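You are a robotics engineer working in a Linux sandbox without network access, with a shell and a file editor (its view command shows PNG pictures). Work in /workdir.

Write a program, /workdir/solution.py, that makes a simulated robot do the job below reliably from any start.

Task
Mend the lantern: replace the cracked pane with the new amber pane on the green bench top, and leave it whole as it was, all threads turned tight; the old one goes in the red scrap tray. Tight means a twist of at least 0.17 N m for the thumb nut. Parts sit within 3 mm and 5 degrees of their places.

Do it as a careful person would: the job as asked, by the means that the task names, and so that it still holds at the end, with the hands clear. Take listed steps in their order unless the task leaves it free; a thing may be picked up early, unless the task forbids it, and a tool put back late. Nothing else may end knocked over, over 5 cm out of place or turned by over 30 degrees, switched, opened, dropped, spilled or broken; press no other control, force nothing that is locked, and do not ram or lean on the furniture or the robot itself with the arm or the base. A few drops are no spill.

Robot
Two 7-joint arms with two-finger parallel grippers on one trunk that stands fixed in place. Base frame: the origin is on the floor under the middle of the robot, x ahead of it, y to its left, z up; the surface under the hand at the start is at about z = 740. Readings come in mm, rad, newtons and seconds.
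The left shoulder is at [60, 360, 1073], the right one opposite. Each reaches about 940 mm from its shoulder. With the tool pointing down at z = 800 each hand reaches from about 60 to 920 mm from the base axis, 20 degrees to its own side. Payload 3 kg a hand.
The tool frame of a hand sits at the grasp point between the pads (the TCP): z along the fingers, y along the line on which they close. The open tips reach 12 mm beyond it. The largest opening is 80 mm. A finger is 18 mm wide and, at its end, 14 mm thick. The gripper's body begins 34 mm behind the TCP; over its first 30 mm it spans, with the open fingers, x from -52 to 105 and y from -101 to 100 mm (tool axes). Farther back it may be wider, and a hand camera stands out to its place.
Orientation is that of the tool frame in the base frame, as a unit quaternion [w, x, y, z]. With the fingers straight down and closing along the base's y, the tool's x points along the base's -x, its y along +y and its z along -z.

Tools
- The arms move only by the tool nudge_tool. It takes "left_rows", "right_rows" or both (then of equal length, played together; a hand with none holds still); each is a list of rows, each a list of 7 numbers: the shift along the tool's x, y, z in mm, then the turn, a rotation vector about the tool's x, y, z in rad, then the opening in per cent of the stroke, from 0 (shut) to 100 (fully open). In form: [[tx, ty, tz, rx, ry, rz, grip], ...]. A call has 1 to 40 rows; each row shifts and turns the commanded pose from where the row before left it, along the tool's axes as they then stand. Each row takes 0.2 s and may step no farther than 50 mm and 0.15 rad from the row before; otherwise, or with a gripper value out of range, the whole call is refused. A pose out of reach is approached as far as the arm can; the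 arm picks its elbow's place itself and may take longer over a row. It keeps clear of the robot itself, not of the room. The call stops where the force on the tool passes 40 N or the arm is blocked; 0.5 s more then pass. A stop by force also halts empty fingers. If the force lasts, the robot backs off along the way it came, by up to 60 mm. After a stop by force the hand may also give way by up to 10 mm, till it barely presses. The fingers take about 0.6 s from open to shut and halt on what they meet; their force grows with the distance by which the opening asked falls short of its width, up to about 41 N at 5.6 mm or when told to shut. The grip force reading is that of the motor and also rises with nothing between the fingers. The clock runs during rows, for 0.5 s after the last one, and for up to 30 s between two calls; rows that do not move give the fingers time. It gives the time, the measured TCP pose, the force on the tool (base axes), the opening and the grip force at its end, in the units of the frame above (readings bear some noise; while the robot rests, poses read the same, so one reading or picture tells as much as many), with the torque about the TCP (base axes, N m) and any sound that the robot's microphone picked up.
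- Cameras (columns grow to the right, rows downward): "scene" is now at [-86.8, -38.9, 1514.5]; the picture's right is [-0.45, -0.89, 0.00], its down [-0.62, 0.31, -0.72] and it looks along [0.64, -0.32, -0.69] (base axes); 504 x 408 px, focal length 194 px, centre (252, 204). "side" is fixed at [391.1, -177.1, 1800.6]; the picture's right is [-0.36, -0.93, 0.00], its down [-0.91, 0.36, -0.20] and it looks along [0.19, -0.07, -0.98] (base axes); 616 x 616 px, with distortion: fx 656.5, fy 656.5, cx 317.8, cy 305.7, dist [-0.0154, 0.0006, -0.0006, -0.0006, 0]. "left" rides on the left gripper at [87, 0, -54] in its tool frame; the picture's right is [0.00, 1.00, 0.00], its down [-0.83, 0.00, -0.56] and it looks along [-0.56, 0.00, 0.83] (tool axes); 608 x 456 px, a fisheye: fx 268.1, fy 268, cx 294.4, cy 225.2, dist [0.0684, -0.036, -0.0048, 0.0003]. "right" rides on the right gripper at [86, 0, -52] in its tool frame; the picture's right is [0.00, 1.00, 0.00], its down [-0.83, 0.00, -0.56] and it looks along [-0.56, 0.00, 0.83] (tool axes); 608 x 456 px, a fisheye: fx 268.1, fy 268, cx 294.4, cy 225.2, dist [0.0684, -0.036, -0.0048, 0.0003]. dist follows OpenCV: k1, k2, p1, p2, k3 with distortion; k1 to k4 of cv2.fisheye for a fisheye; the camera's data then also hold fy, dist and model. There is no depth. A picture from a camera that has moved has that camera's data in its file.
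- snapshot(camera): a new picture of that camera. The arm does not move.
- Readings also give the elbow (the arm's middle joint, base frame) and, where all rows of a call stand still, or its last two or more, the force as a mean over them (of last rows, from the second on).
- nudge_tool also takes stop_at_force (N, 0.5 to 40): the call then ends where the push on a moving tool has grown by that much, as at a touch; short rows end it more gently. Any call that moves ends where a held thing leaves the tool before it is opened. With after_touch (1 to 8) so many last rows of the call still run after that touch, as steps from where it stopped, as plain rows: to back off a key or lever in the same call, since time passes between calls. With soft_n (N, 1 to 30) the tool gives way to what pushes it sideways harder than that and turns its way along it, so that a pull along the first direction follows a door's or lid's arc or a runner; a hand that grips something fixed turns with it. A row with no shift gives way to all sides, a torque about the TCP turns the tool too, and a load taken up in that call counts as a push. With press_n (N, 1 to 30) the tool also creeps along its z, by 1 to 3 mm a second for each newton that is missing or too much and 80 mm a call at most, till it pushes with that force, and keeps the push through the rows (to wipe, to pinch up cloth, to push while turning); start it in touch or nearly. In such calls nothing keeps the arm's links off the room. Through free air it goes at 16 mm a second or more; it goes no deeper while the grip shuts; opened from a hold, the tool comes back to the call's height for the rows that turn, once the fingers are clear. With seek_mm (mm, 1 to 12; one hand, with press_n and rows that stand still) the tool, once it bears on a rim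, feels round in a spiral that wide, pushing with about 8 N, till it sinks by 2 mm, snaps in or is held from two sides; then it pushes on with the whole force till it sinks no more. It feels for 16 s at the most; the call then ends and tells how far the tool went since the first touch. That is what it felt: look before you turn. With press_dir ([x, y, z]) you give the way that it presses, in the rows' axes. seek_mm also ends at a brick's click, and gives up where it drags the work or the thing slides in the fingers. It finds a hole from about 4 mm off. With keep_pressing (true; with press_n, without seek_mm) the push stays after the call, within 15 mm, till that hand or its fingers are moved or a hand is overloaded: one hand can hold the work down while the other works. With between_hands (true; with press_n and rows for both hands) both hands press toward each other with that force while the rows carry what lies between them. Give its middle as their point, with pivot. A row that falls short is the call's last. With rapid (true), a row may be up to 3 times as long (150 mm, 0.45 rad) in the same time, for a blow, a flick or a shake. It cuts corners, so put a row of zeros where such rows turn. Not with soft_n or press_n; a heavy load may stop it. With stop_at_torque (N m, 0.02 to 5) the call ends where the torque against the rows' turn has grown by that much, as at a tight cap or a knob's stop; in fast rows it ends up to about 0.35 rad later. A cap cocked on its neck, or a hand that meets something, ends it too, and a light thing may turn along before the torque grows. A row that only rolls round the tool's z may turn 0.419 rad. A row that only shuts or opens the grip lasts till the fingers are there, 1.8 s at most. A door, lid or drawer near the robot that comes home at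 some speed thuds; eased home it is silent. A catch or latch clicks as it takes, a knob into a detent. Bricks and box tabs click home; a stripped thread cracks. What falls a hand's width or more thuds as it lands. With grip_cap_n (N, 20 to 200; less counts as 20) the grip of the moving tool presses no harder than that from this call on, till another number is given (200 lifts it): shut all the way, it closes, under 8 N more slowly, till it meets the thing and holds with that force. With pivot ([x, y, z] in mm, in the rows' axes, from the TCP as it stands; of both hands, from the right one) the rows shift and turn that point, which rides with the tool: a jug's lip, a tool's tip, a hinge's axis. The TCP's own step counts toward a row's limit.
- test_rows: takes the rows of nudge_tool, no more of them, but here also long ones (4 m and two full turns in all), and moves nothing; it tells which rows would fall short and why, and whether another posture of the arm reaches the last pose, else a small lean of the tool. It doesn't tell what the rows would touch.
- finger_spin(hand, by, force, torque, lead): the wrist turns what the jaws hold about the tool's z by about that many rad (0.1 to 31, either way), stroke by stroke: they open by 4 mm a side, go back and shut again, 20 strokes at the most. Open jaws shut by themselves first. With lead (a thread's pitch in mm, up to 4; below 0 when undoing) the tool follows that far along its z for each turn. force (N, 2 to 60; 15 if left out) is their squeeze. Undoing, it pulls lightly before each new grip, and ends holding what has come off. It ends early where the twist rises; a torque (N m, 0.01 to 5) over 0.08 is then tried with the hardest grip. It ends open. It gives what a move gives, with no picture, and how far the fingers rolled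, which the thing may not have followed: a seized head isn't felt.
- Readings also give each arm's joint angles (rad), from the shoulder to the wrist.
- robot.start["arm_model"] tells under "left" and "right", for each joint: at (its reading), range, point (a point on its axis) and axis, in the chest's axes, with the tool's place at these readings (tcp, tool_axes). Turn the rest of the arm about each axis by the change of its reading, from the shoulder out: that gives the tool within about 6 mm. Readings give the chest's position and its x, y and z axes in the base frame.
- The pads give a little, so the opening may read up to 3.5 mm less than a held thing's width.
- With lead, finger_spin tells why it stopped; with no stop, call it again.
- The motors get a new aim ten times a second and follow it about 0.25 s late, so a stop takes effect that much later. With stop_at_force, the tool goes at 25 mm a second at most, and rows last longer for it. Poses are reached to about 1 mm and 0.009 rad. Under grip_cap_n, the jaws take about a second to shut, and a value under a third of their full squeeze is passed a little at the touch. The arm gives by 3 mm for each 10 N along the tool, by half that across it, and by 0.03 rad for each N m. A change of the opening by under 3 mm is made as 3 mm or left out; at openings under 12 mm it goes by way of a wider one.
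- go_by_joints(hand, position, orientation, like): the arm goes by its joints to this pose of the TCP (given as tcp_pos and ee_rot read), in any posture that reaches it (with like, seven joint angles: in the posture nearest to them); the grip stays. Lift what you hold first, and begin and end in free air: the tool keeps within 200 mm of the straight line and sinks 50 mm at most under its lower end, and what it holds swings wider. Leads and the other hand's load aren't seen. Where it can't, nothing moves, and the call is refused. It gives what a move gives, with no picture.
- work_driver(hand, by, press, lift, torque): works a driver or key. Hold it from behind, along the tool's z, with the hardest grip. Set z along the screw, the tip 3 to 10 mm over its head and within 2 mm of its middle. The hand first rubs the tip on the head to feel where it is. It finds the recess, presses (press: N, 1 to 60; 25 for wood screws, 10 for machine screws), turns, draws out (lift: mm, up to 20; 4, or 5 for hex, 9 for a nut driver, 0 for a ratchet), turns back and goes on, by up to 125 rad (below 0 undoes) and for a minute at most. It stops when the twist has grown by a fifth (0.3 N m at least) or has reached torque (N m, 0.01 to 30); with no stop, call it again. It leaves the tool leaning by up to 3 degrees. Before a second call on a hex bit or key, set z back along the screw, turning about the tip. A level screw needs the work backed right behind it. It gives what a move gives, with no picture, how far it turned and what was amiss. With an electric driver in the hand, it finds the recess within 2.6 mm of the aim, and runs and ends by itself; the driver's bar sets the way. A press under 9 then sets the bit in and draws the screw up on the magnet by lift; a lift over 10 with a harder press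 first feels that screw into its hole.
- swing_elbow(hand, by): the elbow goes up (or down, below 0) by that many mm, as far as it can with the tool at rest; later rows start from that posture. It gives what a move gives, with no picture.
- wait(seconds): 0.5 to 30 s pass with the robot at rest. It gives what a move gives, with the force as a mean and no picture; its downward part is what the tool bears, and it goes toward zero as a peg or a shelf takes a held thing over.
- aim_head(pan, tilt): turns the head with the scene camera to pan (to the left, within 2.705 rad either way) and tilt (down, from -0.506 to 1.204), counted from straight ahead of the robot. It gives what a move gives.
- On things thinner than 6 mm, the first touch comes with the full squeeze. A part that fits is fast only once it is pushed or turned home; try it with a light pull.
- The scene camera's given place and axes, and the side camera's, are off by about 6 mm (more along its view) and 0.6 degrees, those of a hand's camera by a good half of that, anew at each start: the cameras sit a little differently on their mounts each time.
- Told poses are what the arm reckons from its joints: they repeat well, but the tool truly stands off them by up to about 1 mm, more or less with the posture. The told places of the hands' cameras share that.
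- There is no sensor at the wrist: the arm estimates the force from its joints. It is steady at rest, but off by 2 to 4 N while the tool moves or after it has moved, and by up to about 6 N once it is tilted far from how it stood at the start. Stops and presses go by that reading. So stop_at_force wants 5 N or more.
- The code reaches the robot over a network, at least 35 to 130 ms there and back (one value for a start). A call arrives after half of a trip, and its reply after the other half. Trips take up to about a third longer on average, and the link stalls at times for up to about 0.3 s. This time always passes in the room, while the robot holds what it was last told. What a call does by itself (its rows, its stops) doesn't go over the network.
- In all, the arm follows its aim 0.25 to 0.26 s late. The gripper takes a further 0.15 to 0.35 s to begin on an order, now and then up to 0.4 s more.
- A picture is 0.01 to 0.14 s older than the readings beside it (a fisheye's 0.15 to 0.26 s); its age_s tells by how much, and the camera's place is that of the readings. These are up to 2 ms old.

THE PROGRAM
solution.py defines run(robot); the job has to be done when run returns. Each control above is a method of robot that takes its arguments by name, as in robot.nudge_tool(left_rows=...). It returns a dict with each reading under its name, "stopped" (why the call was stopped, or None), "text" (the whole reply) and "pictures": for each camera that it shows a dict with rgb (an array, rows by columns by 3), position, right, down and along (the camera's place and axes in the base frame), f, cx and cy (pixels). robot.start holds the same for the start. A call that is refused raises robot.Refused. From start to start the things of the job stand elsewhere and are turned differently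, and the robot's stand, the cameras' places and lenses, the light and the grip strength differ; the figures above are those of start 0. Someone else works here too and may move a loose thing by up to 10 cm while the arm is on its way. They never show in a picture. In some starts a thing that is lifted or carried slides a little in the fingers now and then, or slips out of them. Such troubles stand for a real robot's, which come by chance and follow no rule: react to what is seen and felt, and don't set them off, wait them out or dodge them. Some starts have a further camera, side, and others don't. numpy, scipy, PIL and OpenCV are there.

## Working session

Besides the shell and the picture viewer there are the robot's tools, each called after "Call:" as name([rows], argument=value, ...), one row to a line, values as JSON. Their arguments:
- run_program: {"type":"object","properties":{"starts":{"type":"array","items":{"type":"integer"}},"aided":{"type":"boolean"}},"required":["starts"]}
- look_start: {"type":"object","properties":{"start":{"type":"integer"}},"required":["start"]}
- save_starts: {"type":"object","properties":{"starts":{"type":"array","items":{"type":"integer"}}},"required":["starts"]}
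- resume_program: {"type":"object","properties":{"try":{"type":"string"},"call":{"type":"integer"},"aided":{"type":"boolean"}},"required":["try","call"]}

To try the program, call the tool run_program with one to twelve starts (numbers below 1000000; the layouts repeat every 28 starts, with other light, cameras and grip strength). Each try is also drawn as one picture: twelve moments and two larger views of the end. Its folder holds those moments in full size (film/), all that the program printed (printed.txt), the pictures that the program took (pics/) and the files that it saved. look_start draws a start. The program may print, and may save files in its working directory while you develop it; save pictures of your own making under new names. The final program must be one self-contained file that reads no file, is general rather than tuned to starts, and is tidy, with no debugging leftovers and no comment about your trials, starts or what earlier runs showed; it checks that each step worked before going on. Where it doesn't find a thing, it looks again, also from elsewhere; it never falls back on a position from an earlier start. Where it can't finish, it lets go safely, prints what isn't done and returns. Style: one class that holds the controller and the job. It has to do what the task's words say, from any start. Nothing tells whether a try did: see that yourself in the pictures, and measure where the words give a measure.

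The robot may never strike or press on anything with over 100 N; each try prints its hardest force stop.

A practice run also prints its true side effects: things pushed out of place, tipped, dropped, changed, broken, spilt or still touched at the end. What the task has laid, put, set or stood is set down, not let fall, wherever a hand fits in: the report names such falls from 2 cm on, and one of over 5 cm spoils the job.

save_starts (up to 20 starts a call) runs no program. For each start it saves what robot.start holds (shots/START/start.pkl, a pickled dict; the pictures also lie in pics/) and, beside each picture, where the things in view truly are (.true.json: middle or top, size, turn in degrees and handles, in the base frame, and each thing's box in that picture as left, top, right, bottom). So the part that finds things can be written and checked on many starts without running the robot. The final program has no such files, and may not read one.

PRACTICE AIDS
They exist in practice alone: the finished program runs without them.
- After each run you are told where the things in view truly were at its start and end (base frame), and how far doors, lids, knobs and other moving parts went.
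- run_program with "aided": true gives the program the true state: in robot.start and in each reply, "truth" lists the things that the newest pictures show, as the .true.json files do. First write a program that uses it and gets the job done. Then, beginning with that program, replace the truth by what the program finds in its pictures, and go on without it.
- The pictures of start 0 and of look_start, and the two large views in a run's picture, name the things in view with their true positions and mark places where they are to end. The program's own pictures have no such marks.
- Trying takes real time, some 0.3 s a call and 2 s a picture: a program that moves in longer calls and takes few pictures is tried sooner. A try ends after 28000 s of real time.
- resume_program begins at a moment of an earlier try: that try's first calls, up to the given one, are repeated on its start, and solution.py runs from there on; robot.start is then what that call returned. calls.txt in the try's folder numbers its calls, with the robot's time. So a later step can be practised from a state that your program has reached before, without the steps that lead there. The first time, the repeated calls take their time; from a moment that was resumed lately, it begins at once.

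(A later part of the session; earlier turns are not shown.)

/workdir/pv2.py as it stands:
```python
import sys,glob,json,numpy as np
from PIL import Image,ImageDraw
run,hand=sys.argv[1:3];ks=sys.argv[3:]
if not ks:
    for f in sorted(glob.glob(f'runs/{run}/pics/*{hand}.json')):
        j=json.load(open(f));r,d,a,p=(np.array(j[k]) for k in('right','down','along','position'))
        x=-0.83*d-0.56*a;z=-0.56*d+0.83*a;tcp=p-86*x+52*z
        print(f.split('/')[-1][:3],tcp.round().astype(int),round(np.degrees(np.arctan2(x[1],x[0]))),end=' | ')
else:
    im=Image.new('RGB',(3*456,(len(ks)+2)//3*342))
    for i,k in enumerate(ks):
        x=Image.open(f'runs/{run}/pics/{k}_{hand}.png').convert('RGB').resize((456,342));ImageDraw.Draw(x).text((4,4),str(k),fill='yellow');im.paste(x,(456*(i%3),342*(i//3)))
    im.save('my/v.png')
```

Call:
run_program(starts=[1055,1056,1057,1058,1059,1060,1061,1062,1063,1064,1065,1066], aided=false)

```text
start 1055: the program ran to its end; ended at 755 s after 391 calls; force stops 0; side effects: none; picture: runs/113_start1055/film.png
truly, at the start (base frame, mm): white lantern middle [517.0, 338.0, 807.0], turned -55.0 degrees; amber pane middle [487.0, 381.0, 795.0], turned 35.0 degrees; amber pane middle [546.0, 296.0, 795.0], turned 35.0 degrees; amber pane middle [866.0, 81.0, 791.0], turned -45.0 degrees; lantern frame middle [517.0, 338.0, 847.0], turned -55.0 degrees; lantern roof middle [517.0, 338.0, 878.0], turned -55.0 degrees; thumb nut middle [444.0, 351.0, 871.0], turned -55.0 degrees; thumb nut middle [589.0, 325.0, 871.0], turned -55.0 degrees; cracked pane middle [474.0, 309.0, 795.0], turned -55.0 degrees; red scrap tray top [660.0, 128.0, 744.0], turned 149.0 degrees; leaflet middle [707.0, 478.0, 885.0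], turned -37.0 degrees; red scrap tray middle [660.0, 128.0, 752.0], turned 149.0 degrees
truly, at the end (base frame, mm): white lantern middle [517.0, 340.0, 807.0], turned -55.0 degrees; amber pane middle [547.0, 297.0, 795.0], turned 35.0 degrees; amber pane middle [475.0, 311.0, 795.0], turned -55.0 degrees; lantern frame middle [518.0, 341.0, 847.0], turned -55.0 degrees; lantern roof middle [518.0, 341.0, 878.0], turned -55.0 degrees; thumb nut middle [445.0, 353.0, 871.0], turned 45.0 degrees; thumb nut middle [590.0, 327.0, 871.0], turned 49.0 degrees; cracked pane middle [657.0, 117.0, 746.0], turned -16.0 degrees; red scrap tray top [658.0, 124.0, 744.0], turned 149.0 degrees
The lantern is mended.

start 1056: the program ran to its end; ended at 978 s after 480 calls; force stops 0; side effects: none; picture: runs/113_start1056/film.png
truly, at the start (base frame, mm): white lantern middle [480.0, -256.0, 807.0], turned -119.0 degrees; amber pane middle [525.0, -281.0, 795.0], turned -119.0 degrees; amber pane middle [455.0, -302.0, 795.0], turned -29.0 degrees; amber pane middle [570.0, -605.0, 791.0], turned -90.0 degrees; lantern frame middle [480.0, -256.0, 847.0], turned -119.0 degrees; lantern roof middle [480.0, -256.0, 878.0], turned -119.0 degrees; thumb nut middle [459.0, -186.0, 871.0], turned -119.0 degrees; thumb nut middle [500.0, -327.0, 871.0], turned -119.0 degrees; cracked pane middle [434.0, -231.0, 795.0], turned -119.0 degrees; red scrap tray top [430.0, -620.0, 744.0], turned -90.0 degrees; red scrap tray middle [430.0, -620.0, 752.0], turned -90.0 degrees; leaflet middle [667.0, -238.0, 885.0], turned -93.0 degrees
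truly, at the end (base frame, mm): white lantern middle [479.0, -257.0, 807.0], turned -120.0 degrees; amber pane middle [524.0, -283.0, 795.0], turned -120.0 degrees; amber pane middle [452.0, -302.0, 795.0], turned -30.0 degrees; amber pane middle [434.0, -231.0, 795.0], turned 60.0 degrees; lantern frame middle [478.0, -258.0, 847.0], turned -120.0 degrees; lantern roof middle [478.0, -258.0, 878.0], turned -120.0 degrees; thumb nut middle [460.0, -186.0, 871.0], turned -166.0 degrees; thumb nut middle [498.0, -328.0, 871.0], turned -152.0 degrees; cracked pane middle [430.0, -624.0, 746.0], turned 165.0 degrees; red scrap tray top [430.0, -620.0, 744.0], turned -90.0 degrees; leaflet middle [667.0, -238.0, 885.0], turned -93.0 degrees
truly, parts that move: light switch rocker turns from -7 (shut) to 7 (open) degrees: 7 at the start, 7 to 7 on the way, 7 at the end
The lantern is mended.

start 1057: the program ran to its end; ended at 795 s after 456 calls; force stops 0; side effects: none; picture: runs/113_start1057/film.png
truly, at the start (base frame, mm): white lantern middle [588.0, -133.0, 807.0], turned -29.0 degrees; amber pane middle [543.0, -108.0, 795.0], turned 61.0 degrees; amber pane middle [620.0, -505.0, 791.0], turned -90.0 degrees; lantern frame middle [588.0, -133.0, 847.0], turned -29.0 degrees; lantern roof middle [588.0, -133.0, 878.0], turned -29.0 degrees; thumb nut middle [518.0, -153.0, 871.0], turned -29.0 degrees; thumb nut middle [659.0, -114.0, 871.0], turned -29.0 degrees; cracked pane middle [563.0, -179.0, 795.0], turned -29.0 degrees; red scrap tray top [491.0, -456.0, 744.0], turned -126.0 degrees; red scrap tray middle [491.0, -456.0, 752.0], turned -126.0 degrees; leaflet middle [795.0, -50.0, 885.0], turned -95.0 degrees
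truly, at the end (base frame, mm): white lantern middle [588.0, -134.0, 807.0], turned -29.0 degrees; amber pane middle [542.0, -109.0, 795.0], turned 61.0 degrees; amber pane middle [562.0, -180.0, 795.0], turned -29.0 degrees; lantern frame middle [587.0, -134.0, 847.0], turned -29.0 degrees; lantern roof middle [587.0, -135.0, 878.0], turned -29.0 degrees; thumb nut middle [517.0, -154.0, 871.0], turned 2.0 degrees; thumb nut middle [658.0, -114.0, 871.0], turned 117.0 degrees; cracked pane middle [489.0, -463.0, 746.0], turned -20.0 degrees; red scrap tray top [491.0, -456.0, 744.0], turned -126.0 degrees; red scrap tray middle [491.0, -456.0, 752.0], turned -126.0 degrees
The lantern is mended.

start 1058: the program ran to its end; ended at 774 s after 414 calls; force stops 0; side effects: none; picture: runs/113_start1058/film.png
truly, at the start (base frame, mm): white lantern middle [440.0, -191.0, 807.0], turned -88.0 degrees; amber pane middle [438.0, -139.0, 795.0], turned 2.0 degrees; amber pane middle [441.0, -243.0, 795.0], turned 2.0 degrees; amber pane middle [570.0, -505.0, 791.0], turned -90.0 degrees; lantern frame middle [440.0, -191.0, 847.0], turned -88.0 degrees; lantern roof middle [440.0, -191.0, 878.0], turned -88.0 degrees; thumb nut middle [386.0, -141.0, 871.0], turned -88.0 degrees; thumb nut middle [493.0, -242.0, 871.0], turned -88.0 degrees; cracked pane middle [388.0, -193.0, 795.0], turned -88.0 degrees; red scrap tray top [448.0, -467.0, 744.0], turned -14.0 degrees; red scrap tray middle [448.0, -467.0, 752.0], turned -14.0 degrees; leaflet middle [703.0, -61.0, 885.0], turned -79.0 degrees
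truly, at the end (base frame, mm): white lantern middle [441.0, -194.0, 807.0], turned -92.0 degrees; amber pane middle [442.0, -142.0, 795.0], turned -2.0 degrees; amber pane middle [439.0, -246.0, 795.0], turned -2.0 degrees; amber pane middle [389.0, -193.0, 795.0], turned 88.0 degrees; lantern frame middle [441.0, -193.0, 847.0], turned -92.0 degrees; lantern roof middle [441.0, -193.0, 878.0], turned -92.0 degrees; thumb nut middle [390.0, -140.0, 871.0], turned -124.0 degrees; thumb nut middle [491.0, -247.0, 871.0], turned -111.0 degrees; cracked pane middle [449.0, -471.0, 746.0], turned -179.0 degrees; red scrap tray top [448.0, -470.0, 744.0], turned -14.0 degrees; red scrap tray middle [448.0, -470.0, 752.0], turned -14.0 degrees
The lantern is mended.

start 1059: the program ran to its end; ended at 742 s after 394 calls; force stops 0; side effects: none; picture: runs/113_start1059/film.png
truly, at the start (base frame, mm): white lantern middle [447.0, -340.0, 807.0], turned -122.0 degrees; amber pane middle [474.0, -296.0, 795.0], turned -32.0 degrees; amber pane middle [420.0, -385.0, 795.0], turned -32.0 degrees; amber pane middle [570.0, -555.0, 791.0], turned -90.0 degrees; lantern frame middle [447.0, -340.0, 847.0], turned -122.0 degrees; lantern roof middle [447.0, -340.0, 878.0], turned -122.0 degrees; thumb nut middle [430.0, -269.0, 871.0], turned -122.0 degrees; thumb nut middle [464.0, -412.0, 871.0], turned -122.0 degrees; cracked pane middle [403.0, -313.0, 795.0], turned -122.0 degrees; red scrap tray top [430.0, -570.0, 744.0], turned -90.0 degrees; leaflet middle [713.0, -162.0, 885.0], turned -99.0 degrees; red scrap tray middle [430.0, -570.0, 752.0], turned -90.0 degrees; light switch rocker middle [835.0, 200.0, 1193.0], turned to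 7.0 degrees (shut -7.0, open 7.0)
truly, at the end (base frame, mm): white lantern middle [448.0, -343.0, 807.0], turned -123.0 degrees; amber pane middle [477.0, -300.0, 795.0], turned -33.0 degrees; amber pane middle [404.0, -315.0, 795.0], turned 57.0 degrees; lantern frame middle [447.0, -343.0, 847.0], turned -123.0 degrees; lantern roof middle [447.0, -343.0, 878.0], turned -123.0 degrees; thumb nut middle [433.0, -271.0, 871.0], turned -167.0 degrees; thumb nut middle [463.0, -415.0, 871.0], turned -147.0 degrees; cracked pane middle [430.0, -576.0, 746.0], turned 165.0 degrees; red scrap tray top [430.0, -570.0, 744.0], turned -90.0 degrees
truly, parts that move: light switch rocker turns from -7 (shut) to 7 (open) degrees: 7 at the start, 7 to 7 on the way, 7 at the end
The lantern is mended.

start 1060: the program ran to its end; ended at 771 s after 406 calls; force stops 0; side effects: none; picture: runs/113_start1060/film.png
truly, at the start (base frame, mm): white lantern middle [707.0, 69.0, 807.0], turned -74.0 degrees; amber pane middle [693.0, 119.0, 795.0], turned 16.0 degrees; amber pane middle [722.0, 19.0, 795.0], turned 16.0 degrees; amber pane middle [902.0, -25.0, 791.0], turned -45.0 degrees; lantern frame middle [707.0, 69.0, 847.0], turned -74.0 degrees; lantern roof middle [707.0, 69.0, 878.0], turned -74.0 degrees; thumb nut middle [643.0, 105.0, 871.0], turned -74.0 degrees; thumb nut middle [772.0, 34.0, 871.0], turned -74.0 degrees; cracked pane middle [657.0, 55.0, 795.0], turned -74.0 degrees; red scrap tray top [813.0, -134.0, 744.0], turned -45.0 degrees; leaflet middle [741.0, 317.0, 885.0], turned -51.0 degrees
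truly, at the end (base frame, mm): white lantern middle [710.0, 68.0, 807.0], turned -76.0 degrees; amber pane middle [722.0, 17.0, 795.0], turned 14.0 degrees; amber pane middle [660.0, 56.0, 795.0], turned 104.0 degrees; lantern frame middle [710.0, 68.0, 847.0], turned -76.0 degrees; lantern roof middle [710.0, 68.0, 878.0], turned -76.0 degrees; thumb nut middle [647.0, 106.0, 871.0], turned 23.0 degrees; thumb nut middle [773.0, 29.0, 871.0], turned 49.0 degrees; cracked pane middle [812.0, -134.0, 746.0], turned -120.0 degrees; red scrap tray top [813.0, -134.0, 744.0], turned -45.0 degrees
truly, parts that move: light switch rocker turns from -7 (shut) to 7 (open) degrees: 7 at the start, 7 to 7 on the way, 7 at the end
The lantern is mended.

start 1061: the program ran to its end; ended at 758 s after 390 calls; force stops 0; side effects: none; picture: runs/113_start1061/film.png
truly, at the start (base frame, mm): white lantern middle [425.0, -257.0, 807.0], turned -140.0 degrees; amber pane middle [465.0, -223.0, 795.0], turned -50.0 degrees; amber pane middle [385.0, -290.0, 795.0], turned -50.0 degrees; amber pane middle [520.0, -605.0, 791.0], turned -90.0 degrees; lantern frame middle [425.0, -257.0, 847.0], turned -140.0 degrees; lantern roof middle [425.0, -257.0, 878.0], turned -140.0 degrees; thumb nut middle [432.0, -183.0, 871.0], turned -140.0 degrees; thumb nut middle [418.0, -330.0, 871.0], turned -140.0 degrees; cracked pane middle [392.0, -217.0, 795.0], turned -140.0 degrees; red scrap tray top [380.0, -620.0, 744.0], turned -90.0 degrees; red scrap tray middle [380.0, -620.0, 752.0], turned -90.0 degrees; leaflet middle [673.0, -138.0, 885.0], turned -79.0 degrees
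truly, at the end (base frame, mm): white lantern middle [424.0, -260.0, 807.0], turned -140.0 degrees; amber pane middle [464.0, -226.0, 795.0], turned -50.0 degrees; amber pane middle [384.0, -293.0, 795.0], turned -50.0 degrees; amber pane middle [391.0, -221.0, 795.0], turned 40.0 degrees; lantern frame middle [425.0, -260.0, 847.0], turned -140.0 degrees; lantern roof middle [424.0, -260.0, 878.0], turned -140.0 degrees; thumb nut middle [430.0, -186.0, 871.0], turned -112.0 degrees; thumb nut middle [418.0, -333.0, 871.0], turned -91.0 degrees; cracked pane middle [379.0, -624.0, 746.0], turned 165.0 degrees; red scrap tray top [380.0, -620.0, 744.0], turned -90.0 degrees
The lantern is mended.

start 1062: the program ran to its end; ended at 735 s after 388 calls; force stops 0; side effects: none; picture: runs/113_start1062/film.png
truly, at the start (base frame, mm): white lantern middle [591.0, 123.0, 807.0], turned -80.0 degrees; amber pane middle [582.0, 175.0, 795.0], turned 10.0 degrees; amber pane middle [599.0, 72.0, 795.0], turned 10.0 degrees; amber pane middle [866.0, -60.0, 791.0], turned -45.0 degrees; lantern frame middle [591.0, 123.0, 847.0], turned -80.0 degrees; lantern roof middle [591.0, 123.0, 878.0], turned -80.0 degrees; thumb nut middle [531.0, 166.0, 871.0], turned -80.0 degrees; thumb nut middle [650.0, 81.0, 871.0], turned -80.0 degrees; cracked pane middle [539.0, 115.0, 795.0], turned -80.0 degrees; red scrap tray top [718.0, -108.0, 744.0], turned 179.0 degrees; leaflet middle [667.0, 392.0, 885.0], turned -49.0 degrees; light switch rocker middle [520.0, 662.0, 1193.0], turned to 7.0 degrees (shut -7.0, open 7.0); red scrap tray middle [718.0, -108.0, 752.0], turned 179.0 degrees
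truly, at the end (base frame, mm): white lantern middle [589.0, 123.0, 807.0], turned -81.0 degrees; amber pane middle [597.0, 71.0, 795.0], turned 9.0 degrees; amber pane middle [538.0, 115.0, 795.0], turned -82.0 degrees; lantern frame middle [589.0, 122.0, 847.0], turned -82.0 degrees; lantern roof middle [590.0, 123.0, 878.0], turned -81.0 degrees; thumb nut middle [530.0, 167.0, 871.0], turned 4.0 degrees; thumb nut middle [648.0, 79.0, 871.0], turned 10.0 degrees; cracked pane middle [727.0, -106.0, 746.0], turned -76.0 degrees; red scrap tray top [718.0, -108.0, 744.0], turned 179.0 degrees; leaflet middle [667.0, 392.0, 885.0], turned -49.0 degrees
truly, parts that move: light switch rocker turns from -7 (shut) to 7 (open) degrees: 7 at the start, 7 to 7 on the way, 7 at the end
The lantern is mended.

start 1063: the program ran to its end; ended at 841 s after 477 calls; force stops 0; side effects: none; picture: runs/113_start1063/film.png
truly, at the start (base frame, mm): white lantern middle [586.0, -203.0, 807.0], turned -22.0 degrees; amber pane middle [605.0, -155.0, 795.0], turned -22.0 degrees; amber pane middle [538.0, -184.0, 795.0], turned 68.0 degrees; amber pane middle [620.0, -505.0, 791.0], turned -90.0 degrees; lantern frame middle [586.0, -203.0, 847.0], turned -22.0 degrees; lantern roof middle [586.0, -203.0, 878.0], turned -22.0 degrees; thumb nut middle [518.0, -232.0, 871.0], turned -22.0 degrees; thumb nut middle [654.0, -174.0, 871.0], turned -22.0 degrees; cracked pane middle [566.0, -251.0, 795.0], turned -22.0 degrees; red scrap tray top [484.0, -415.0, 744.0], turned 152.0 degrees; leaflet middle [784.0, -89.0, 885.0], turned -92.0 degrees; red scrap tray middle [484.0, -415.0, 752.0], turned 152.0 degrees
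truly, at the end (base frame, mm): white lantern middle [583.0, -205.0, 807.0], turned -22.0 degrees; amber pane middle [603.0, -157.0, 795.0], turned -22.0 degrees; amber pane middle [535.0, -185.0, 795.0], turned 68.0 degrees; amber pane middle [564.0, -253.0, 795.0], turned -22.0 degrees; lantern frame middle [583.0, -206.0, 847.0], turned -22.0 degrees; lantern roof middle [583.0, -206.0, 878.0], turned -22.0 degrees; thumb nut middle [516.0, -234.0, 871.0], turned -13.0 degrees; thumb nut middle [651.0, -176.0, 871.0], turned 132.0 degrees; cracked pane middle [477.0, -426.0, 746.0], turned -28.0 degrees; red scrap tray top [484.0, -415.0, 744.0], turned 152.0 degrees; red scrap tray middle [484.0, -415.0, 752.0], turned 152.0 degrees
The lantern is mended.

start 1064: the program ran to its end; ended at 895 s after 492 calls; force stops 0; side effects: none; picture: runs/113_start1064/film.png
truly, at the start (base frame, mm): white lantern middle [621.0, -303.0, 807.0], turned -50.0 degrees; amber pane middle [588.0, -264.0, 795.0], turned 40.0 degrees; amber pane middle [620.0, -505.0, 791.0], turned -90.0 degrees; lantern frame middle [621.0, -303.0, 847.0], turned -50.0 degrees; lantern roof middle [621.0, -303.0, 878.0], turned -50.0 degrees; thumb nut middle [548.0, -297.0, 871.0], turned -50.0 degrees; thumb nut middle [695.0, -309.0, 871.0], turned -50.0 degrees; cracked pane middle [582.0, -337.0, 795.0], turned -50.0 degrees; red scrap tray top [480.0, -520.0, 744.0], turned -90.0 degrees; red scrap tray middle [480.0, -520.0, 752.0], turned -90.0 degrees
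truly, at the end (base frame, mm): white lantern middle [630.0, -295.0, 807.0], turned -54.0 degrees; amber pane middle [599.0, -253.0, 795.0], turned 36.0 degrees; amber pane middle [588.0, -326.0, 795.0], turned -54.0 degrees; lantern frame middle [630.0, -295.0, 847.0], turned -53.0 degrees; lantern roof middle [631.0, -295.0, 878.0], turned -53.0 degrees; thumb nut middle [557.0, -284.0, 871.0], turned -49.0 degrees; thumb nut middle [703.0, -306.0, 871.0], turned 128.0 degrees; cracked pane middle [480.0, -524.0, 746.0], turned -15.0 degrees; red scrap tray top [480.0, -520.0, 744.0], turned -90.0 degrees; red scrap tray middle [480.0, -520.0, 752.0], turned -90.0 degrees
The lantern is mended.

start 1065: the program ran to its end; ended at 920 s after 469 calls; force stops 2, the hardest at 45 N; side effects: none; picture: runs/113_start1065/film.png
truly, at the start (base frame, mm): white lantern middle [561.0, -233.0, 807.0], turned -142.0 degrees; amber pane middle [520.0, -265.0, 795.0], turned -52.0 degrees; amber pane middle [620.0, -555.0, 791.0], turned -90.0 degrees; lantern frame middle [561.0, -233.0, 847.0], turned -142.0 degrees; lantern roof middle [561.0, -233.0, 878.0], turned -142.0 degrees; thumb nut middle [569.0, -160.0, 871.0], turned -142.0 degrees; thumb nut middle [552.0, -306.0, 871.0], turned -142.0 degrees; cracked pane middle [528.0, -192.0, 795.0], turned -142.0 degrees; red scrap tray top [480.0, -570.0, 744.0], turned -90.0 degrees; leaflet middle [772.0, -77.0, 885.0], turned -89.0 degrees; red scrap tray middle [480.0, -570.0, 752.0], turned -90.0 degrees
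truly, at the end (base frame, mm): white lantern middle [561.0, -141.0, 807.0], turned 156.0 degrees; amber pane middle [539.0, -189.0, 795.0], turned 156.0 degrees; amber pane middle [608.0, -162.0, 795.0], turned -114.0 degrees; amber pane middle [513.0, -120.0, 795.0], turned -114.0 degrees; amber pane middle [581.0, -93.0, 795.0], turned -24.0 degrees; lantern frame middle [561.0, -141.0, 847.0], turned 156.0 degrees; lantern roof middle [560.0, -141.0, 878.0], turned 156.0 degrees; thumb nut middle [629.0, -114.0, 871.0], turned 136.0 degrees; thumb nut middle [492.0, -167.0, 871.0], turned -167.0 degrees; cracked pane middle [483.0, -561.0, 746.0], turned 165.0 degrees; red scrap tray top [480.0, -570.0, 744.0], turned -90.0 degrees; red scrap tray middle [480.0, -570.0, 752.0], turned -90.0 degrees
truly, parts that move: light switch rocker turns from -7 (shut) to 7 (open) degrees: 7 at the start, 7 to 7 on the way, 7 at the end
Stopped: the hand met something beside a nut. Not done: screw on the second nut, draw back.
The arm stays where it is: the lantern can't be found.

start 1066: the program ran to its end; ended at 728 s after 385 calls; force stops 0; side effects: none; picture: runs/113_start1066/film.png
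truly, at the start (base frame, mm): white lantern middle [512.0, -215.0, 807.0], turned -75.0 degrees; amber pane middle [498.0, -165.0, 795.0], turned 15.0 degrees; amber pane middle [525.0, -266.0, 795.0], turned 15.0 degrees; amber pane middle [620.0, -555.0, 791.0], turned -90.0 degrees; lantern frame middle [512.0, -215.0, 847.0], turned -75.0 degrees; lantern roof middle [512.0, -215.0, 878.0], turned -75.0 degrees; thumb nut middle [448.0, -178.0, 871.0], turned -75.0 degrees; thumb nut middle [575.0, -252.0, 871.0], turned -75.0 degrees; cracked pane middle [461.0, -229.0, 795.0], turned -75.0 degrees; red scrap tray top [477.0, -440.0, 744.0], turned 138.0 degrees; leaflet middle [712.0, -220.0, 885.0], turned -85.0 degrees; red scrap tray middle [477.0, -440.0, 752.0], turned 138.0 degrees
truly, at the end (base frame, mm): white lantern middle [514.0, -217.0, 807.0], turned -75.0 degrees; amber pane middle [500.0, -166.0, 795.0], turned 15.0 degrees; amber pane middle [528.0, -267.0, 795.0], turned 15.0 degrees; amber pane middle [464.0, -231.0, 795.0], turned -75.0 degrees; lantern frame middle [514.0, -216.0, 847.0], turned -74.0 degrees; lantern roof middle [514.0, -216.0, 878.0], turned -74.0 degrees; thumb nut middle [450.0, -180.0, 871.0], turned -93.0 degrees; thumb nut middle [578.0, -253.0, 871.0], turned -75.0 degrees; cracked pane middle [469.0, -448.0, 746.0], turned -43.0 degrees; red scrap tray top [477.0, -440.0, 744.0], turned 138.0 degrees; red scrap tray middle [477.0, -440.0, 752.0], turned 138.0 degrees
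The lantern is mended.
```

View /workdir/runs/113_start1065/film.png

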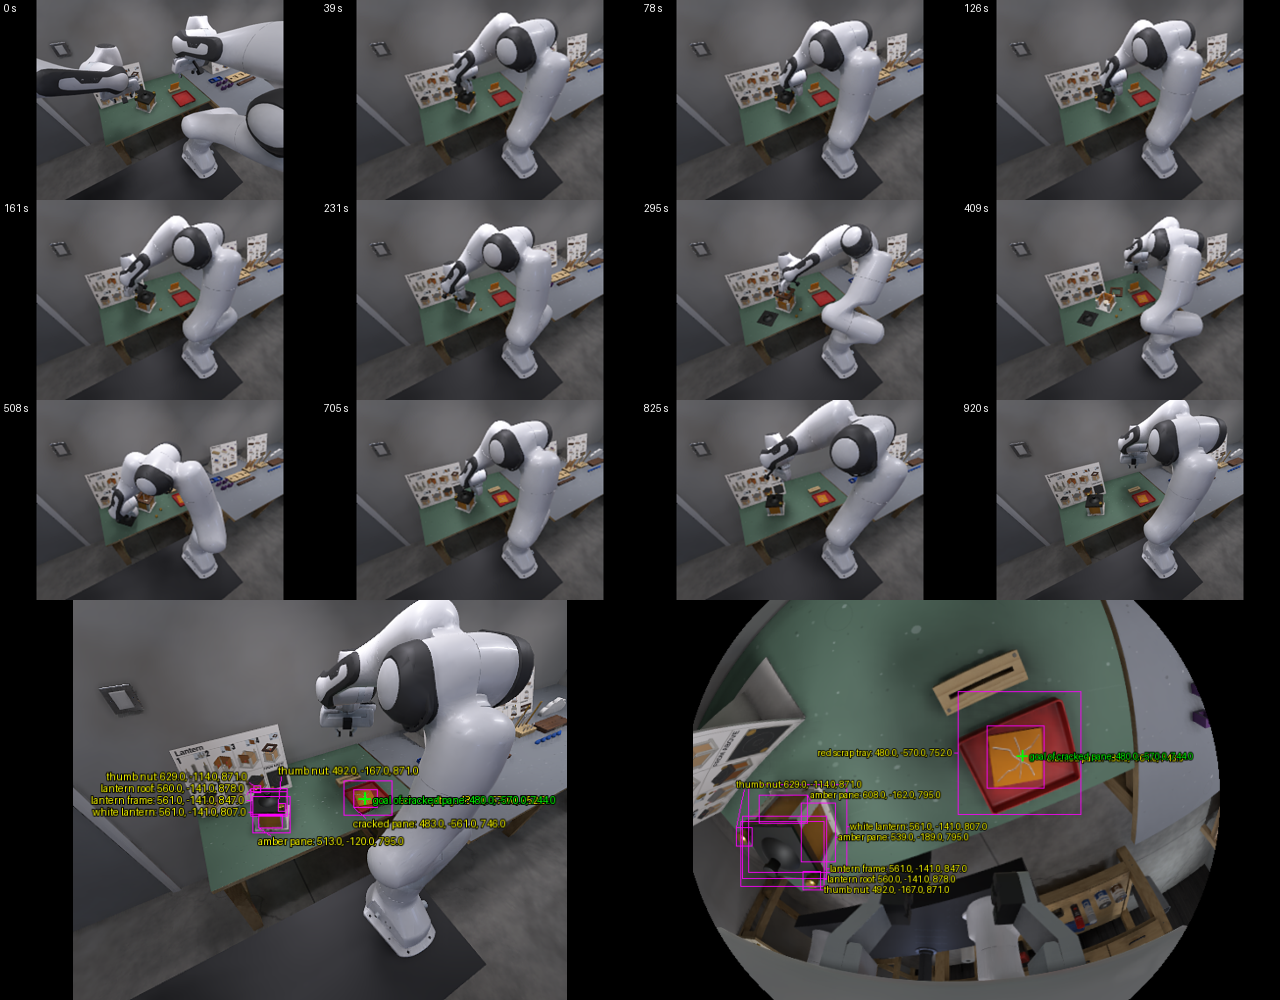

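```bash
cd /workdir && cat runs/113_start1065/printed.txt && tail -n 130 runs/113_start1065/calls.txt | cut -c1-170
```

```text
Stopped: the hand met something beside a nut. Not done: screw on the second nut, draw back.
The arm stays where it is: the lantern can't be found.
340 672.5 s nudge_tool
341 674.3 s nudge_tool
342 675.6 s nudge_tool
343 677.2 s nudge_tool
344 680.5 s nudge_tool
345 680.5 s snapshot
346 682.1 s nudge_tool
347 683.1 s nudge_tool
348 685.3 s nudge_tool
349 686.4 s nudge_tool
350 687.4 s nudge_tool
351 690.6 s nudge_tool
352 691.9 s nudge_tool
353 695.7 s nudge_tool
354 699.5 s nudge_tool
355 700.9 s nudge_tool
356 704.7 s nudge_tool
357 708.5 s nudge_tool
358 709.8 s nudge_tool
359 713.6 s nudge_tool
360 717.4 s nudge_tool
361 718.8 s nudge_tool
362 723.7 s nudge_tool
363 727.6 s nudge_tool
364 729.0 s nudge_tool
365 732.8 s nudge_tool
366 736.9 s nudge_tool
367 738.3 s nudge_tool
368 742.1 s nudge_tool
369 745.9 s nudge_tool
370 747.2 s nudge_tool
371 751.6 s nudge_tool
372 755.4 s nudge_tool
373 756.7 s nudge_tool
374 760.3 s nudge_tool
375 760.3 s snapshot
376 761.8 s nudge_tool
377 761.9 s snapshot
378 763.3 s nudge_tool
379 763.4 s snapshot
380 764.9 s nudge_tool
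381 764.9 s snapshot
382 766.4 s nudge_tool
383 766.5 s snapshot
384 771.0 s nudge_tool
385 772.4 s nudge_tool
386 773.2 s nudge_tool
387 773.2 s snapshot
388 774.8 s nudge_tool
389 774.8 s snapshot
390 776.3 s nudge_tool
391 776.4 s snapshot
392 777.9 s nudge_tool
393 778.0 s snapshot
394 779.5 s nudge_tool
395 779.6 s snapshot
396 781.0 s nudge_tool
397 781.1 s snapshot
398 782.7 s nudge_tool
399 782.8 s snapshot
400 784.4 s nudge_tool
401 784.4 s snapshot
402 785.9 s nudge_tool
403 786.0 s snapshot
404 787.5 s nudge_tool
405 787.6 s snapshot
406 789.1 s nudge_tool
407 789.1 s snapshot
408 790.6 s nudge_tool
409 790.6 s snapshot
410 792.1 s nudge_tool
411 792.1 s snapshot
412 793.6 s nudge_tool
413 793.7 s snapshot
414 795.1 s nudge_tool
415 795.2 s snapshot
416 796.6 s nudge_tool
417 796.7 s snapshot
418 798.2 s nudge_tool
419 798.3 s snapshot
420 799.8 s nudge_tool
421 799.8 s snapshot
422 801.3 s nudge_tool
423 801.4 s snapshot
424 802.8 s nudge_tool
425 802.9 s snapshot
426 804.4 s nudge_tool
427 804.4 s snapshot
428 806.3 s nudge_tool
429 813.0 s nudge_tool
430 817.0 s nudge_tool
431 817.1 s snapshot
432 821.0 s nudge_tool
433 821.1 s snapshot
434 824.9 s nudge_tool
435 824.9 s snapshot
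436 831.2 s nudge_tool
437 831.3 s snapshot
438 835.2 s nudge_tool
439 835.2 s snapshot
440 845.5 s nudge_tool
441 845.5 s snapshot
442 850.4 s nudge_tool
443 850.4 s snapshot
444 856.3 s nudge_tool
445 856.3 s snapshot
446 861.5 s nudge_tool
447 861.5 s snapshot
448 865.4 s nudge_tool
449 865.4 s snapshot
450 871.3 s nudge_tool
451 871.4 s snapshot
452 875.2 s nudge_tool
453 875.3 s snapshot
454 884.0 s nudge_tool
455 884.0 s snapshot
456 887.8 s nudge_tool
457 887.8 s snapshot
458 893.7 s nudge_tool
459 893.8 s snapshot
460 897.6 s nudge_tool
461 897.6 s snapshot
462 906.5 s nudge_tool
463 906.5 s snapshot
464 910.4 s nudge_tool
465 910.4 s snapshot
466 916.3 s nudge_tool
467 916.4 s snapshot
468 920.2 s nudge_tool
469 920.3 s snapshot
```

```bash
cd /workdir && python pv2.py 113_start1065 left 2>&1 | tail -n 75 | head -n 50; sed -n 300,342p runs/113_start1065/calls.txt | cut -c1-100 | paste - - - ; ls runs/113_start1065; ls src
```

```text
000 [ 407  -57 1059] -180 | 001 [ 407  -57 1058] -180 | 300 637.1 s snapshot	301 638.7 s nudge_tool	302 638.8 s snapshot
303 640.2 s nudge_tool	304 640.5 s snapshot	305 641.9 s nudge_tool
306 641.9 s snapshot	307 643.4 s nudge_tool	308 643.5 s snapshot
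309 644.9 s nudge_tool	310 645.0 s snapshot	311 646.4 s nudge_tool
312 646.5 s snapshot	313 647.8 s nudge_tool	314 647.9 s snapshot
315 649.2 s nudge_tool	316 649.3 s snapshot	317 650.6 s nudge_tool
318 650.6 s snapshot	319 652.0 s nudge_tool	320 652.1 s snapshot
321 653.5 s nudge_tool	322 653.5 s snapshot	323 654.9 s nudge_tool
324 655.0 s snapshot	325 656.4 s nudge_tool	326 656.5 s snapshot
327 658.1 s nudge_tool	328 658.1 s snapshot	329 659.6 s nudge_tool
330 659.7 s snapshot	331 661.2 s nudge_tool	332 661.2 s snapshot
333 662.9 s nudge_tool	334 662.9 s snapshot	335 665.0 s nudge_tool
336 666.8 s nudge_tool	337 666.8 s snapshot	338 671.4 s nudge_tool
339 671.5 s snapshot	340 672.5 s nudge_tool	341 674.3 s nudge_tool
342 675.6 s nudge_tool		
calls.txt
film
film.png
pics
printed.txt
solution.py
a_geometry.py
b_models.py
c_vision.py
d_job.py
e_job.py
f_job.py
```

```bash
cd /workdir && grep -n "    def \|^class \|^def " solution.py | cut -c1-130
```

```text
22:def pose(place=(0, 0, 0), turn=(0, 0, 0)):
30:def upright(x, y, z, yaw):
34:def tool_down(place, yaw):
39:def shifted(T, by):
43:def raised(T, by):
47:def backed(tool, by):
51:def at_height(T, z):
55:def inverse(T):
59:def carry_points(T, points):
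63:def yaw_of(T):
67:def heading(yaw):
71:def bearing(vector):
75:def wrapped(angle, period=2 * np.pi):
79:def turn_between(A, B):
84:def levelled(T):
88:def tilt_of(T):
92:def lean_of(tool):
96:def gap(A, B):
101:def unit(vectors):
105:def turned_by(T, period):
110:def first_of(choices):
132:def solid(material, x, y, z, round_=False, sharp=True):
139:def rod(material, radius, z, x=0.0, y=0.0, sharp=True):
143:def moved(solids, T):
149:def thing(solids, T, **more):
153:def ring(material, outer, inner, z):
159:def fingers(width):
202:def make_view(picture, mount=np.eye(4), hidden_by=()):
220:def remounted(views, mount):
225:def lens(view, angle):
232:def project(view, points, T=None):
240:def rays_through(view, pixels):
247:def in_picture(view, pixels, margin=3):
255:def sample(image, pixels):
260:def cast(origin, rays, things):
288:def edge_points(solids, eye=np.zeros(3)):
292:    def line(middle, axis, half):
315:def find_edges(view, item, others, reach):
349:def fit(item, views, others=(), play=FLAT, reaches=(8, 5, 3, 2, 2), axes=None, mount_play=(0,) * 6):
361:    def placed(s):
364:    def misses(s, found):
386:def likeness(view, material):
394:def level_grid(middle, cells, step):
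400:def visible(view, points, things=()):
408:def plan_view(view, material, grid, others=()):
413:def survey(views, material, grid, others):
419:def top_marks(solids, ground=None, rim=8.0):
425:    def outside(group):
440:def leaflet_marks():
442:    def row(along, height, ahead=0.0):
451:def search(views, marks, around, radius, yaws, others=(), step=2.5, count=3):
474:def tally(views, solids, things, points):
490:def sightings(views, solids, things, around, step=7.0):
501:def tumbled_poses(views, solids, things, place):
508:    def placed(states):
514:    def doubt(states):
526:def hole_evidence(views, item, holes, things):
539:def crack_share(view, T, things):
551:def pane_shows(views, T, things):
557:def pane_shift(view, T):
565:def distance_to(item, points):
577:def outline(things):
582:def probes(solids):
593:def size_of(solids):
598:def footprint(item, corner):
624:def tipped(grasps, tips):
629:def ever_more_tipped(grasps):
634:def endwise(middle):
639:def anyhow(middle):
644:def across_bar(sides, y, z, places):
649:def stud_holes(*heights):
653:def turned_about(point, turn):
694:def new_part(kind, name, home=None):
702:def seated_solids(parts, count=None):
707:class LanternMender:
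710:    def __init__(self, robot):
733:    def use(self, hand):
738:    def read(self, name):
741:    def tool(self):
745:    def rows(self, poses, openings):
751:    def play(self, poses, openings=None, **options):
768:    def set_opening(self, width):
771:    def eased(self):
775:    def heed_reading(self):
780:    def wrist(self, T):
784:    def yaw_for(self, place, roll):
787:    def attitude(self, T):
793:    def stretch(self, T):
796:    def reaches(self, T):
804:    def strain(self, T):
809:    def can_follow(self, goal):
817:    def line(self, A, B, step=40.0):
827:    def move(self, goal, step=40.0, rest=0, **options):
830:    def align(self, goal):
838:    def descend(self, goal, step=2.0):
848:    def assemble(self):
855:    def where(self, part):
858:    def parked(self, part):
862:    def things(self, but=None):
869:    def rooms(self, poses, width=None, things=None):
886:    def route(self, goal):
905:    def follow(self, route):
916:    def unwind(self):
932:    def travel(self, goal):
942:    def usable(self, poses, margin=15.0, width=None):
947:    def best_of(self, options, margin=2.5):
959:    def carry_pose(self, T, period, margin=2.5, lie=np.eye(4)):
966:    def view_of(self, picture):
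972:    def look(self):
975:    def tour(self, places):
981:    def guesses(self, item, views, around, radius):
987:    def is_twin(self, item, T):
991:    def best_fit(self, item, views, guesses):
997:    def pick_out(self, item, views, around, radius):
1004:    def lookouts(self, place, height):
1012:    def find(self, item, last):
1025:    def track_down(self, part, views, around):
1037:    def sits_in_place(self, part, views, least=0.0):
1049:    def on_its_stud(self, nut, T):
1054:    def make_out(self, part, views, place):
1078:    def locate(self, item, view=None):
1092:    def fit_held(self, view, T, play, reaches):
1098:    def check_hold(self, view):
1114:    def has_tipped(self):
1119:    def tray_holds_pane(self):
1130:    def spot_lantern(self, lookout):
1155:    def survey_bench(self):
1171:    def map_bench(self, views):
1192:    def side_lookouts(self):
1202:    def calibrate(self):
1218:    def spot_crack(self, views):
1232:    def pick_out_around(self, item, views, height):
1243:    def take_stock(self):
1260:    def hover(self, tool):
1267:    def feasible(self, part, grasps, rise=0):
1274:    def usual_grasp(self, part):
1285:    def awkward_grasp(self, part):
1294:    def take(self, part):
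1321:    def lift(self):
1330:    def pick_up(self, part):
1341:    def fetch(self, part):
1349:    def let_go(self, seated=False):
1356:    def bookings(self, but):
1359:    def bare_spots(self, part, least, ample):
1376:    def handy_spots(self, part):
1387:    def plan_parking(self):
1396:    def set_down(self, choose):
1416:    def unseen_slide(self):
1420:    def park(self):
1428:        def choose(spot, margin):
1439:    def set_right(self, part):
1448:    def regrasp(self):
1454:        def choose(spot, margin):
1471:    def seat(self):
1500:    def lower(self, goal, depth):
1517:    def lay_in_tray(self):
1551:    def take_lying(self, pane):
1574:    def draw_off(self, pane, lie):
1582:    def bears(self, lie):
1586:    def ways(self, pane, lie, ends):
1601:    def pressings(self, lies):
1613:    def usable_start(self, poses):
1618:    def slide(self, pane, lie, ends, opening):
1639:    def scoop_pose(self, lie):
1647:    def scoop(self, pane, tool):
1662:    def stroke_range(self, place):
1674:    def yaw(self, T):
1677:    def rolling(self, place, first, last, rise=0.0):
1682:    def grip_anew(self, place, yaw, then=()):
1691:    def run_nut(self, first, last):
1703:    def unscrew(self):
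1715:    def comes_off(self):
1728:    def screw_down(self):
1739:        def twist_over(least, readings):
1767:    def press_round(self, angle, **options):
1772:    def dragged(self, place):
1784:    def lose(self, part, how):
1789:    def persist(self, step):
1799:    def recover(self):
1809:    def take_off(self, part):
1815:    def scrap_old_pane(self):
1822:    def put_on(self, part):
1841:    def steps(self):
1856:    def draw_back(self):
1860:    def put_away(self):
1873:    def give_up(self):
1885:    def mend(self):
1897:def run(robot):
```

```bash
cd /workdir && python pv2.py 113_start1065 right 2>&1 | tr '|' '\n' | tail -n 75 | paste - - - - ; sed -n 1655,1898p solution.py
```

```text
 327 [ 572 -158  876] 126 	 329 [ 572 -158  876] 121 	 331 [ 572 -158  876] 115 	 335 [ 572 -159  876] 13 
 338 [ 572 -159  876] 7 	 340 [ 572 -159  876] 2 	 342 [ 572 -159  876] -4 	 344 [ 572 -159  876] -9 
 346 [ 572 -159  876] -16 	 348 [ 572 -160  876] -21 	 350 [ 573 -159  876] -27 	 352 [ 573 -159  876] -32 
 354 [ 572 -160  876] -38 	 356 [ 572 -159  876] -44 	 358 [ 572 -159  876] -49 	 360 [ 572 -159  875] -55 
 362 [ 572 -160  875] -61 	 364 [ 573 -160  875] -66 	 366 [ 573 -160  875] -73 	 368 [ 573 -160  875] -78 
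 370 [ 573 -160  875] -84 	 372 [ 573 -160  875] -89 	 374 [ 573 -160  875] -95 	 376 [ 572 -160  875] -101 
 378 [ 573 -160  875] -107 	 382 [ 571 -160  908] -107 	 384 [ 458 -321  788] -147 	 390 [ 556 -306  938] -138 
 422 [ 557 -305  876] 122 	 424 [ 557 -305  876] 117 	 426 [ 557 -305  876] 111 	 428 [ 557 -305  876] 105 
 430 [ 557 -305  876] 100 	 434 [ 556 -305  876] -2 	 436 [ 556 -305  876] -8 	 438 [ 556 -305  876] -14 
 440 [ 556 -305  876] -19 	 442 [ 556 -305  876] -25 	 444 [ 557 -305  876] -31 	 447 [ 557 -305  876] -36 
 449 [ 556 -305  875] -42 	 451 [ 557 -305  875] -48 	 453 [ 557 -305  875] -54 	 455 [ 557 -305  875] -59 
 457 [ 557 -305  875] -65 	 459 [ 557 -305  875] -71 	 461 [ 557 -305  875] -76 	 463 [ 557 -305  875] -82 
 465 [ 557 -305  875] -87 	 467 [ 557 -305  875] -93 	 469 [ 557 -304  875] -99 	 471 [ 557 -304  875] -105 
 473 [ 557 -303  875] -110 	 475 [ 557 -305  875] -117 	 479 [ 557 -305  936] -138 	 481 [ 537 -239 1041] -165 
 484 [ 555 -203 1040] 114 	 486 [ 572 -261 1041] -80 	 488 [ 597 -231 1041] 0 	 490 [ 803 -335 1041] -170 
 492 [ 712 -235 1040] 109 	 494 [ 720 -271 1041] -84 	 496 [ 542    1 1041] -143 	 498 [ 545   40 1041] 137 
 501 [ 583   -6 1041] -57 	 503 [ 594   31 1040] 23 	 505 [ 245 -156 1042] -153 	 507 [ 299 -206 1042] 127 
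 509 [ 328 -259 1042] -67 	 511 [ 346 -225 1042] 13 	 513 [ 537 -474 1042] 167 	 515 [ 568 -450 1041] 86 
 517 [ 558 -509 1042] -108 	 520 [ 593 -495 1040] -27 	 	
        if abs(self.read("gripper_width") - pane.width) < 3.6:
            self.held, self.hold = pane, inverse(pane.grasps[0])
        else:
            self.move(hover)

    # --------------------------------------------------------------------------------- nuts

    def stroke_range(self, place):
        """The longest run of rolls through which the hand has room at this place."""
        rolls = np.arange(*EASY_ROLLS, 0.05)
        tall = [item for item in self.things() if item is not self.lantern]
        poses = [tool_down(place, self.yaw_for(place, roll)) for roll in rolls]
        free = [room > 12 for room in self.rooms(poses, things=tall)]
        edges = np.flatnonzero(np.diff(np.r_[0, free, 0])).reshape(-1, 2)
        first, last = max(edges, key=lambda run: run[1] - run[0], default=(0, 0))
        if last - first < 6:
            raise RuntimeError("there is no room to turn a nut")
        return sorted(self.yaw_for(place, rolls[[first, last - 1]]))

    def yaw(self, T):
        return self.yaw_for(T[:3, 3], self.attitude(T)[1])

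    def rolling(self, place, first, last, rise=0.0):
        """The poses of a roll about the tool's own axis, from one yaw to another."""
        shares = np.linspace(0, 1, int(abs(last - first) / 0.4) + 2)[1:]
        return [tool_down(place + rise * share * UP, first + (last - first) * share) for share in shares]

    def grip_anew(self, place, yaw, then=()):
        """Open, roll the hand back to yaw, close it on the nut with the TCP at place and go on through then."""
        eased, now, above = self.eased(), self.yaw(self.aim), place + 2 * UP
        back = [eased, tool_down(above, now), *self.rolling(above, now, yaw)]
        if not self.play([eased] + back, [0] + [self.held.opening] * len(back)):
            raise RuntimeError("the hand met something beside a nut")
        self.aim = self.tool()
        self.play([tool_down(place, yaw)] * 2 + list(then), [self.held.opening] + [0] * (1 + len(then)))

    def run_nut(self, first, last):
        """Turn the held nut, stroke by stroke, from the first number of turns off its seat to the last."""
        place = self.where(self.held)[:3, 3] + NUT_GRIP * UP
        low, high = self.stroke_range(place)
        yaw = low if last > first else high
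        turns = np.linspace(first, last, int(abs(last - first) * 2 * np.pi / (high - low)) + 2)
        heights = np.minimum(THREAD, turns * PITCH)
        for reached, more, height, rise in zip(turns[1:], np.diff(turns), heights, np.diff(heights)):
            start = place + height * UP
            self.grip_anew(start, yaw, self.rolling(start, yaw, yaw + more * 2 * np.pi, rise))
            self.held.turns = TURNS - reached

    def unscrew(self):
        """Run the held nut up its stud. If it hangs on at the top, run it in a little and out again."""
        turns = TURNS - self.held.turns
        for _ in range(4):
            self.run_nut(turns, TURNS + 0.6)
            self.hold = inverse(tool_down((0, 0, self.tool()[2, 3] - self.where(self.held)[2, 3] - THREAD), 0))
            if self.comes_off():
                return
            turns = TURNS - 0.7
            self.run_nut(TURNS, turns)
        raise RuntimeError("a thumb nut doesn't come off")

    def comes_off(self):
        """Raise the nut a little. If the lantern rises with it, lower it again."""
        start = self.aim
        self.held.seated = False
        self.assemble()
        self.move(raised(start, 6), step=3, rest=4)
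        found = fit(self.lantern, [self.look()], self.things(but=self.lantern), (5, 5, 4, 0.04, 0.04, 0.1))
        self.held.seated = True
        if (found.T @ self.held.home)[2, 3] < self.where(self.held)[2, 3] + 2.5:
            return True
        self.move(start, step=2)
        return False

    def screw_down(self):
        """Run the nut down its stud, and then pull it round bit by bit till it is tight.

        One reading of the twist tells little, and its offset is learnt while the nut runs freely.
        The nut is tight once several readings in a row are at twice TIGHT, or once two grips have slipped on it
        at more than TIGHT, or three at all, or once it drags the pressed-down lantern round, which takes more still.
        Fingers that slip round the nut also sink on it."""
        place = at_height(self.tool() @ self.hold, BENCH + SEAT["nut"] + NUT_GRIP)[:3, 3]
        low, high = self.stroke_range(place)
        nut, spent, wary, slips, drags, idle, twists = self.held, True, 0, 0, 0, [], []

        def twist_over(least, readings):
            return sum(twists[-readings:]) > readings * least

        while not (twist_over(2.2 * TIGHT, 5) or slips + twist_over(TIGHT, 12) > 2 or drags + twist_over(TIGHT, 3) > 1):
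            if nut.turns > TURNS + 2:
                raise RuntimeError("a thumb nut doesn't get tight")
            if spent:
                self.grip_anew(place + max(0, THREAD - nut.turns * PITCH) * UP, high)
                heights = []
            before, to_go = self.yaw(self.aim), (TURNS - 0.15 - nut.turns) * 2 * np.pi
            if to_go > PULL and wary <= 0:
                wary = 0 if self.press_round(min(before - low, to_go), stop_at_torque=0.4) else 12
                drags, twists = 0, []
                idle += [] if wary else [self.read("moment")[2]]
            else:
                if not twists:
                    self.dragged(place)  # the lantern also creeps while the nut runs freely
                self.press_round(PULL)
                twists.append(self.read("moment")[2] - np.median(idle or 0))
                heights.append(self.tool()[2, 3])
                drags += int(self.dragged(place) > PULL / 2)
                wary -= not twist_over(TIGHT, 1)
            nut.turns += (before - self.yaw(self.aim)) / (2 * np.pi)
            spent = self.tool()[2, 3] < place[2] - 1.8 or self.yaw(self.aim) - low < PULL
            slips += int(spent and np.ptp(heights or 0) > 1)
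        if self.tool()[2, 3] > place[2] + 3:
            raise RuntimeError("a thumb nut jams before it is down")

    def press_round(self, angle, **options):
        """Turn the held nut clockwise, pressing on it."""
        yaw = self.yaw(self.aim)
        return self.play(self.rolling(self.aim[:3, 3], yaw, yaw - angle), press_n=10, **options)

    def dragged(self, place):
        """How far the lantern has turned clockwise round the stud at place since it was last seen."""
        view, last = self.look(), self.lantern.T
        guesses = [pose(place, -angle * UP) @ pose(-place) @ last for angle in np.arange(0, 0.6, 0.04)]
        fits = [fit(thing(self.lantern.solids, T), [view], play=(1, 1, 0, 0, 0, 0.02), reaches=(6, 2)) for T in guesses]
        found = max(fits, key=lambda found: found.count)
        if found.share > 0.35:
            self.lantern.T = found.T
        return turn_between(self.lantern.T, last)[2]

    # -------------------------------------------------------------------------------- steps

    def lose(self, part, how):
        """Break off the step, because its part has gone astray."""
        self.stray, self.held = part, None
        raise RuntimeError(f"{part.name} {how}")

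    def persist(self, step):
        """Do the step; if its part goes astray, find that and begin again."""
        for tries_left in range(5, -1, -1):
            try:
                return step()
            except RuntimeError:
                if self.stray is None or not tries_left:
                    raise
                self.recover()

    def recover(self):
        """Find where the stray part has come to rest."""
        part, self.stray, last = self.stray, None, self.tool() @ self.hold
        part.T, part.seated = None, False
        self.assemble()
        self.opening = part.opening
        self.move(self.hover(raised(self.aim, 50)), rest=8)
        if part is not self.old_pane or not self.tray_holds_pane():
            self.find(part, last)

    def take_off(self, part):
        if part.seated:
            self.pick_up(part)
            self.park()
        self.set_right(part)

    def scrap_old_pane(self):
        if self.old_pane.seated or self.old_pane.T is not None:
            self.pick_up(self.old_pane)
            self.lay_in_tray()
            if not self.tray_holds_pane():
                self.lose(self.old_pane, "can't be seen in the tray")

    def put_on(self, part):
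        if not part.seated:
            self.fetch(part)
            self.seat()
            part.turns = 0.0
        elif part.kind == "nut":  # the fingers lost it on its stud
            self.take(part)
            part.seated, part.turns = False, min(part.turns, TURNS)
            self.assemble()
        else:
            return
        if part.kind == "nut":
            self.screw_down()
        self.let_go(seated=True)
        view = self.look()
        self.locate(self.lantern, view)
        if part.kind != "nut" and not self.sits_in_place(part, [view]):
            self.lose(part, "doesn't sit in its place")

    def steps(self):
        first, second = self.nuts
        return [("find the things", self.take_stock),
                ("take off the first nut", lambda: self.take_off(first)),
                ("take off the second nut", lambda: self.take_off(second)),
                ("take off the roof", lambda: self.take_off(self.roof)),
                ("take off the frame", lambda: self.take_off(self.frame)),
                ("put the cracked pane in the tray", self.scrap_old_pane),
                ("put in the new pane", lambda: self.put_on(self.new_pane)),
                ("put on the frame", lambda: self.put_on(self.frame)),
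                ("put on the roof", lambda: self.put_on(self.roof)),
                ("screw on the first nut", lambda: self.put_on(second)),
                ("screw on the second nut", lambda: self.put_on(first)),
                ("draw back", self.draw_back)]

    def draw_back(self):
        self.opening = 80.0
        self.travel(tool_down((350, -330 * self.side, BENCH + 380), np.pi))

    def put_away(self):
        """Set the held part down on the bench or in the tray, or else bring it back to its place in the lantern."""
        try:
            if self.held.kind == "pane":
                self.lay_in_tray()
            else:
                self.park()
        except RuntimeError:
            if self.held is None:
                return
            self.seat()
            self.let_go(seated=True)

    def give_up(self):
        """Let go of the held part where it is borne, and draw back."""
        try:
            if self.held and (self.held.seated or self.read("contact_force")[2] > 5):
                self.let_go()
            elif self.held:
                self.put_away()
            self.move(self.hover(raised(self.aim, 40)), stop_at_force=10)
            self.draw_back()
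        except Exception as trouble:
            print(f"The arm stays where it is: {trouble}.")

    def mend(self):
        steps = self.steps()
        for number, (_, step) in enumerate(steps):
            try:
                self.persist(step)
            except Exception as trouble:
                print(f"Stopped: {trouble}. Not done: {', '.join(name for name, _ in steps[number:])}.")
                self.give_up()
                return
        print("The lantern is mended.")


def run(robot):
    LanternMender(robot).mend()
```

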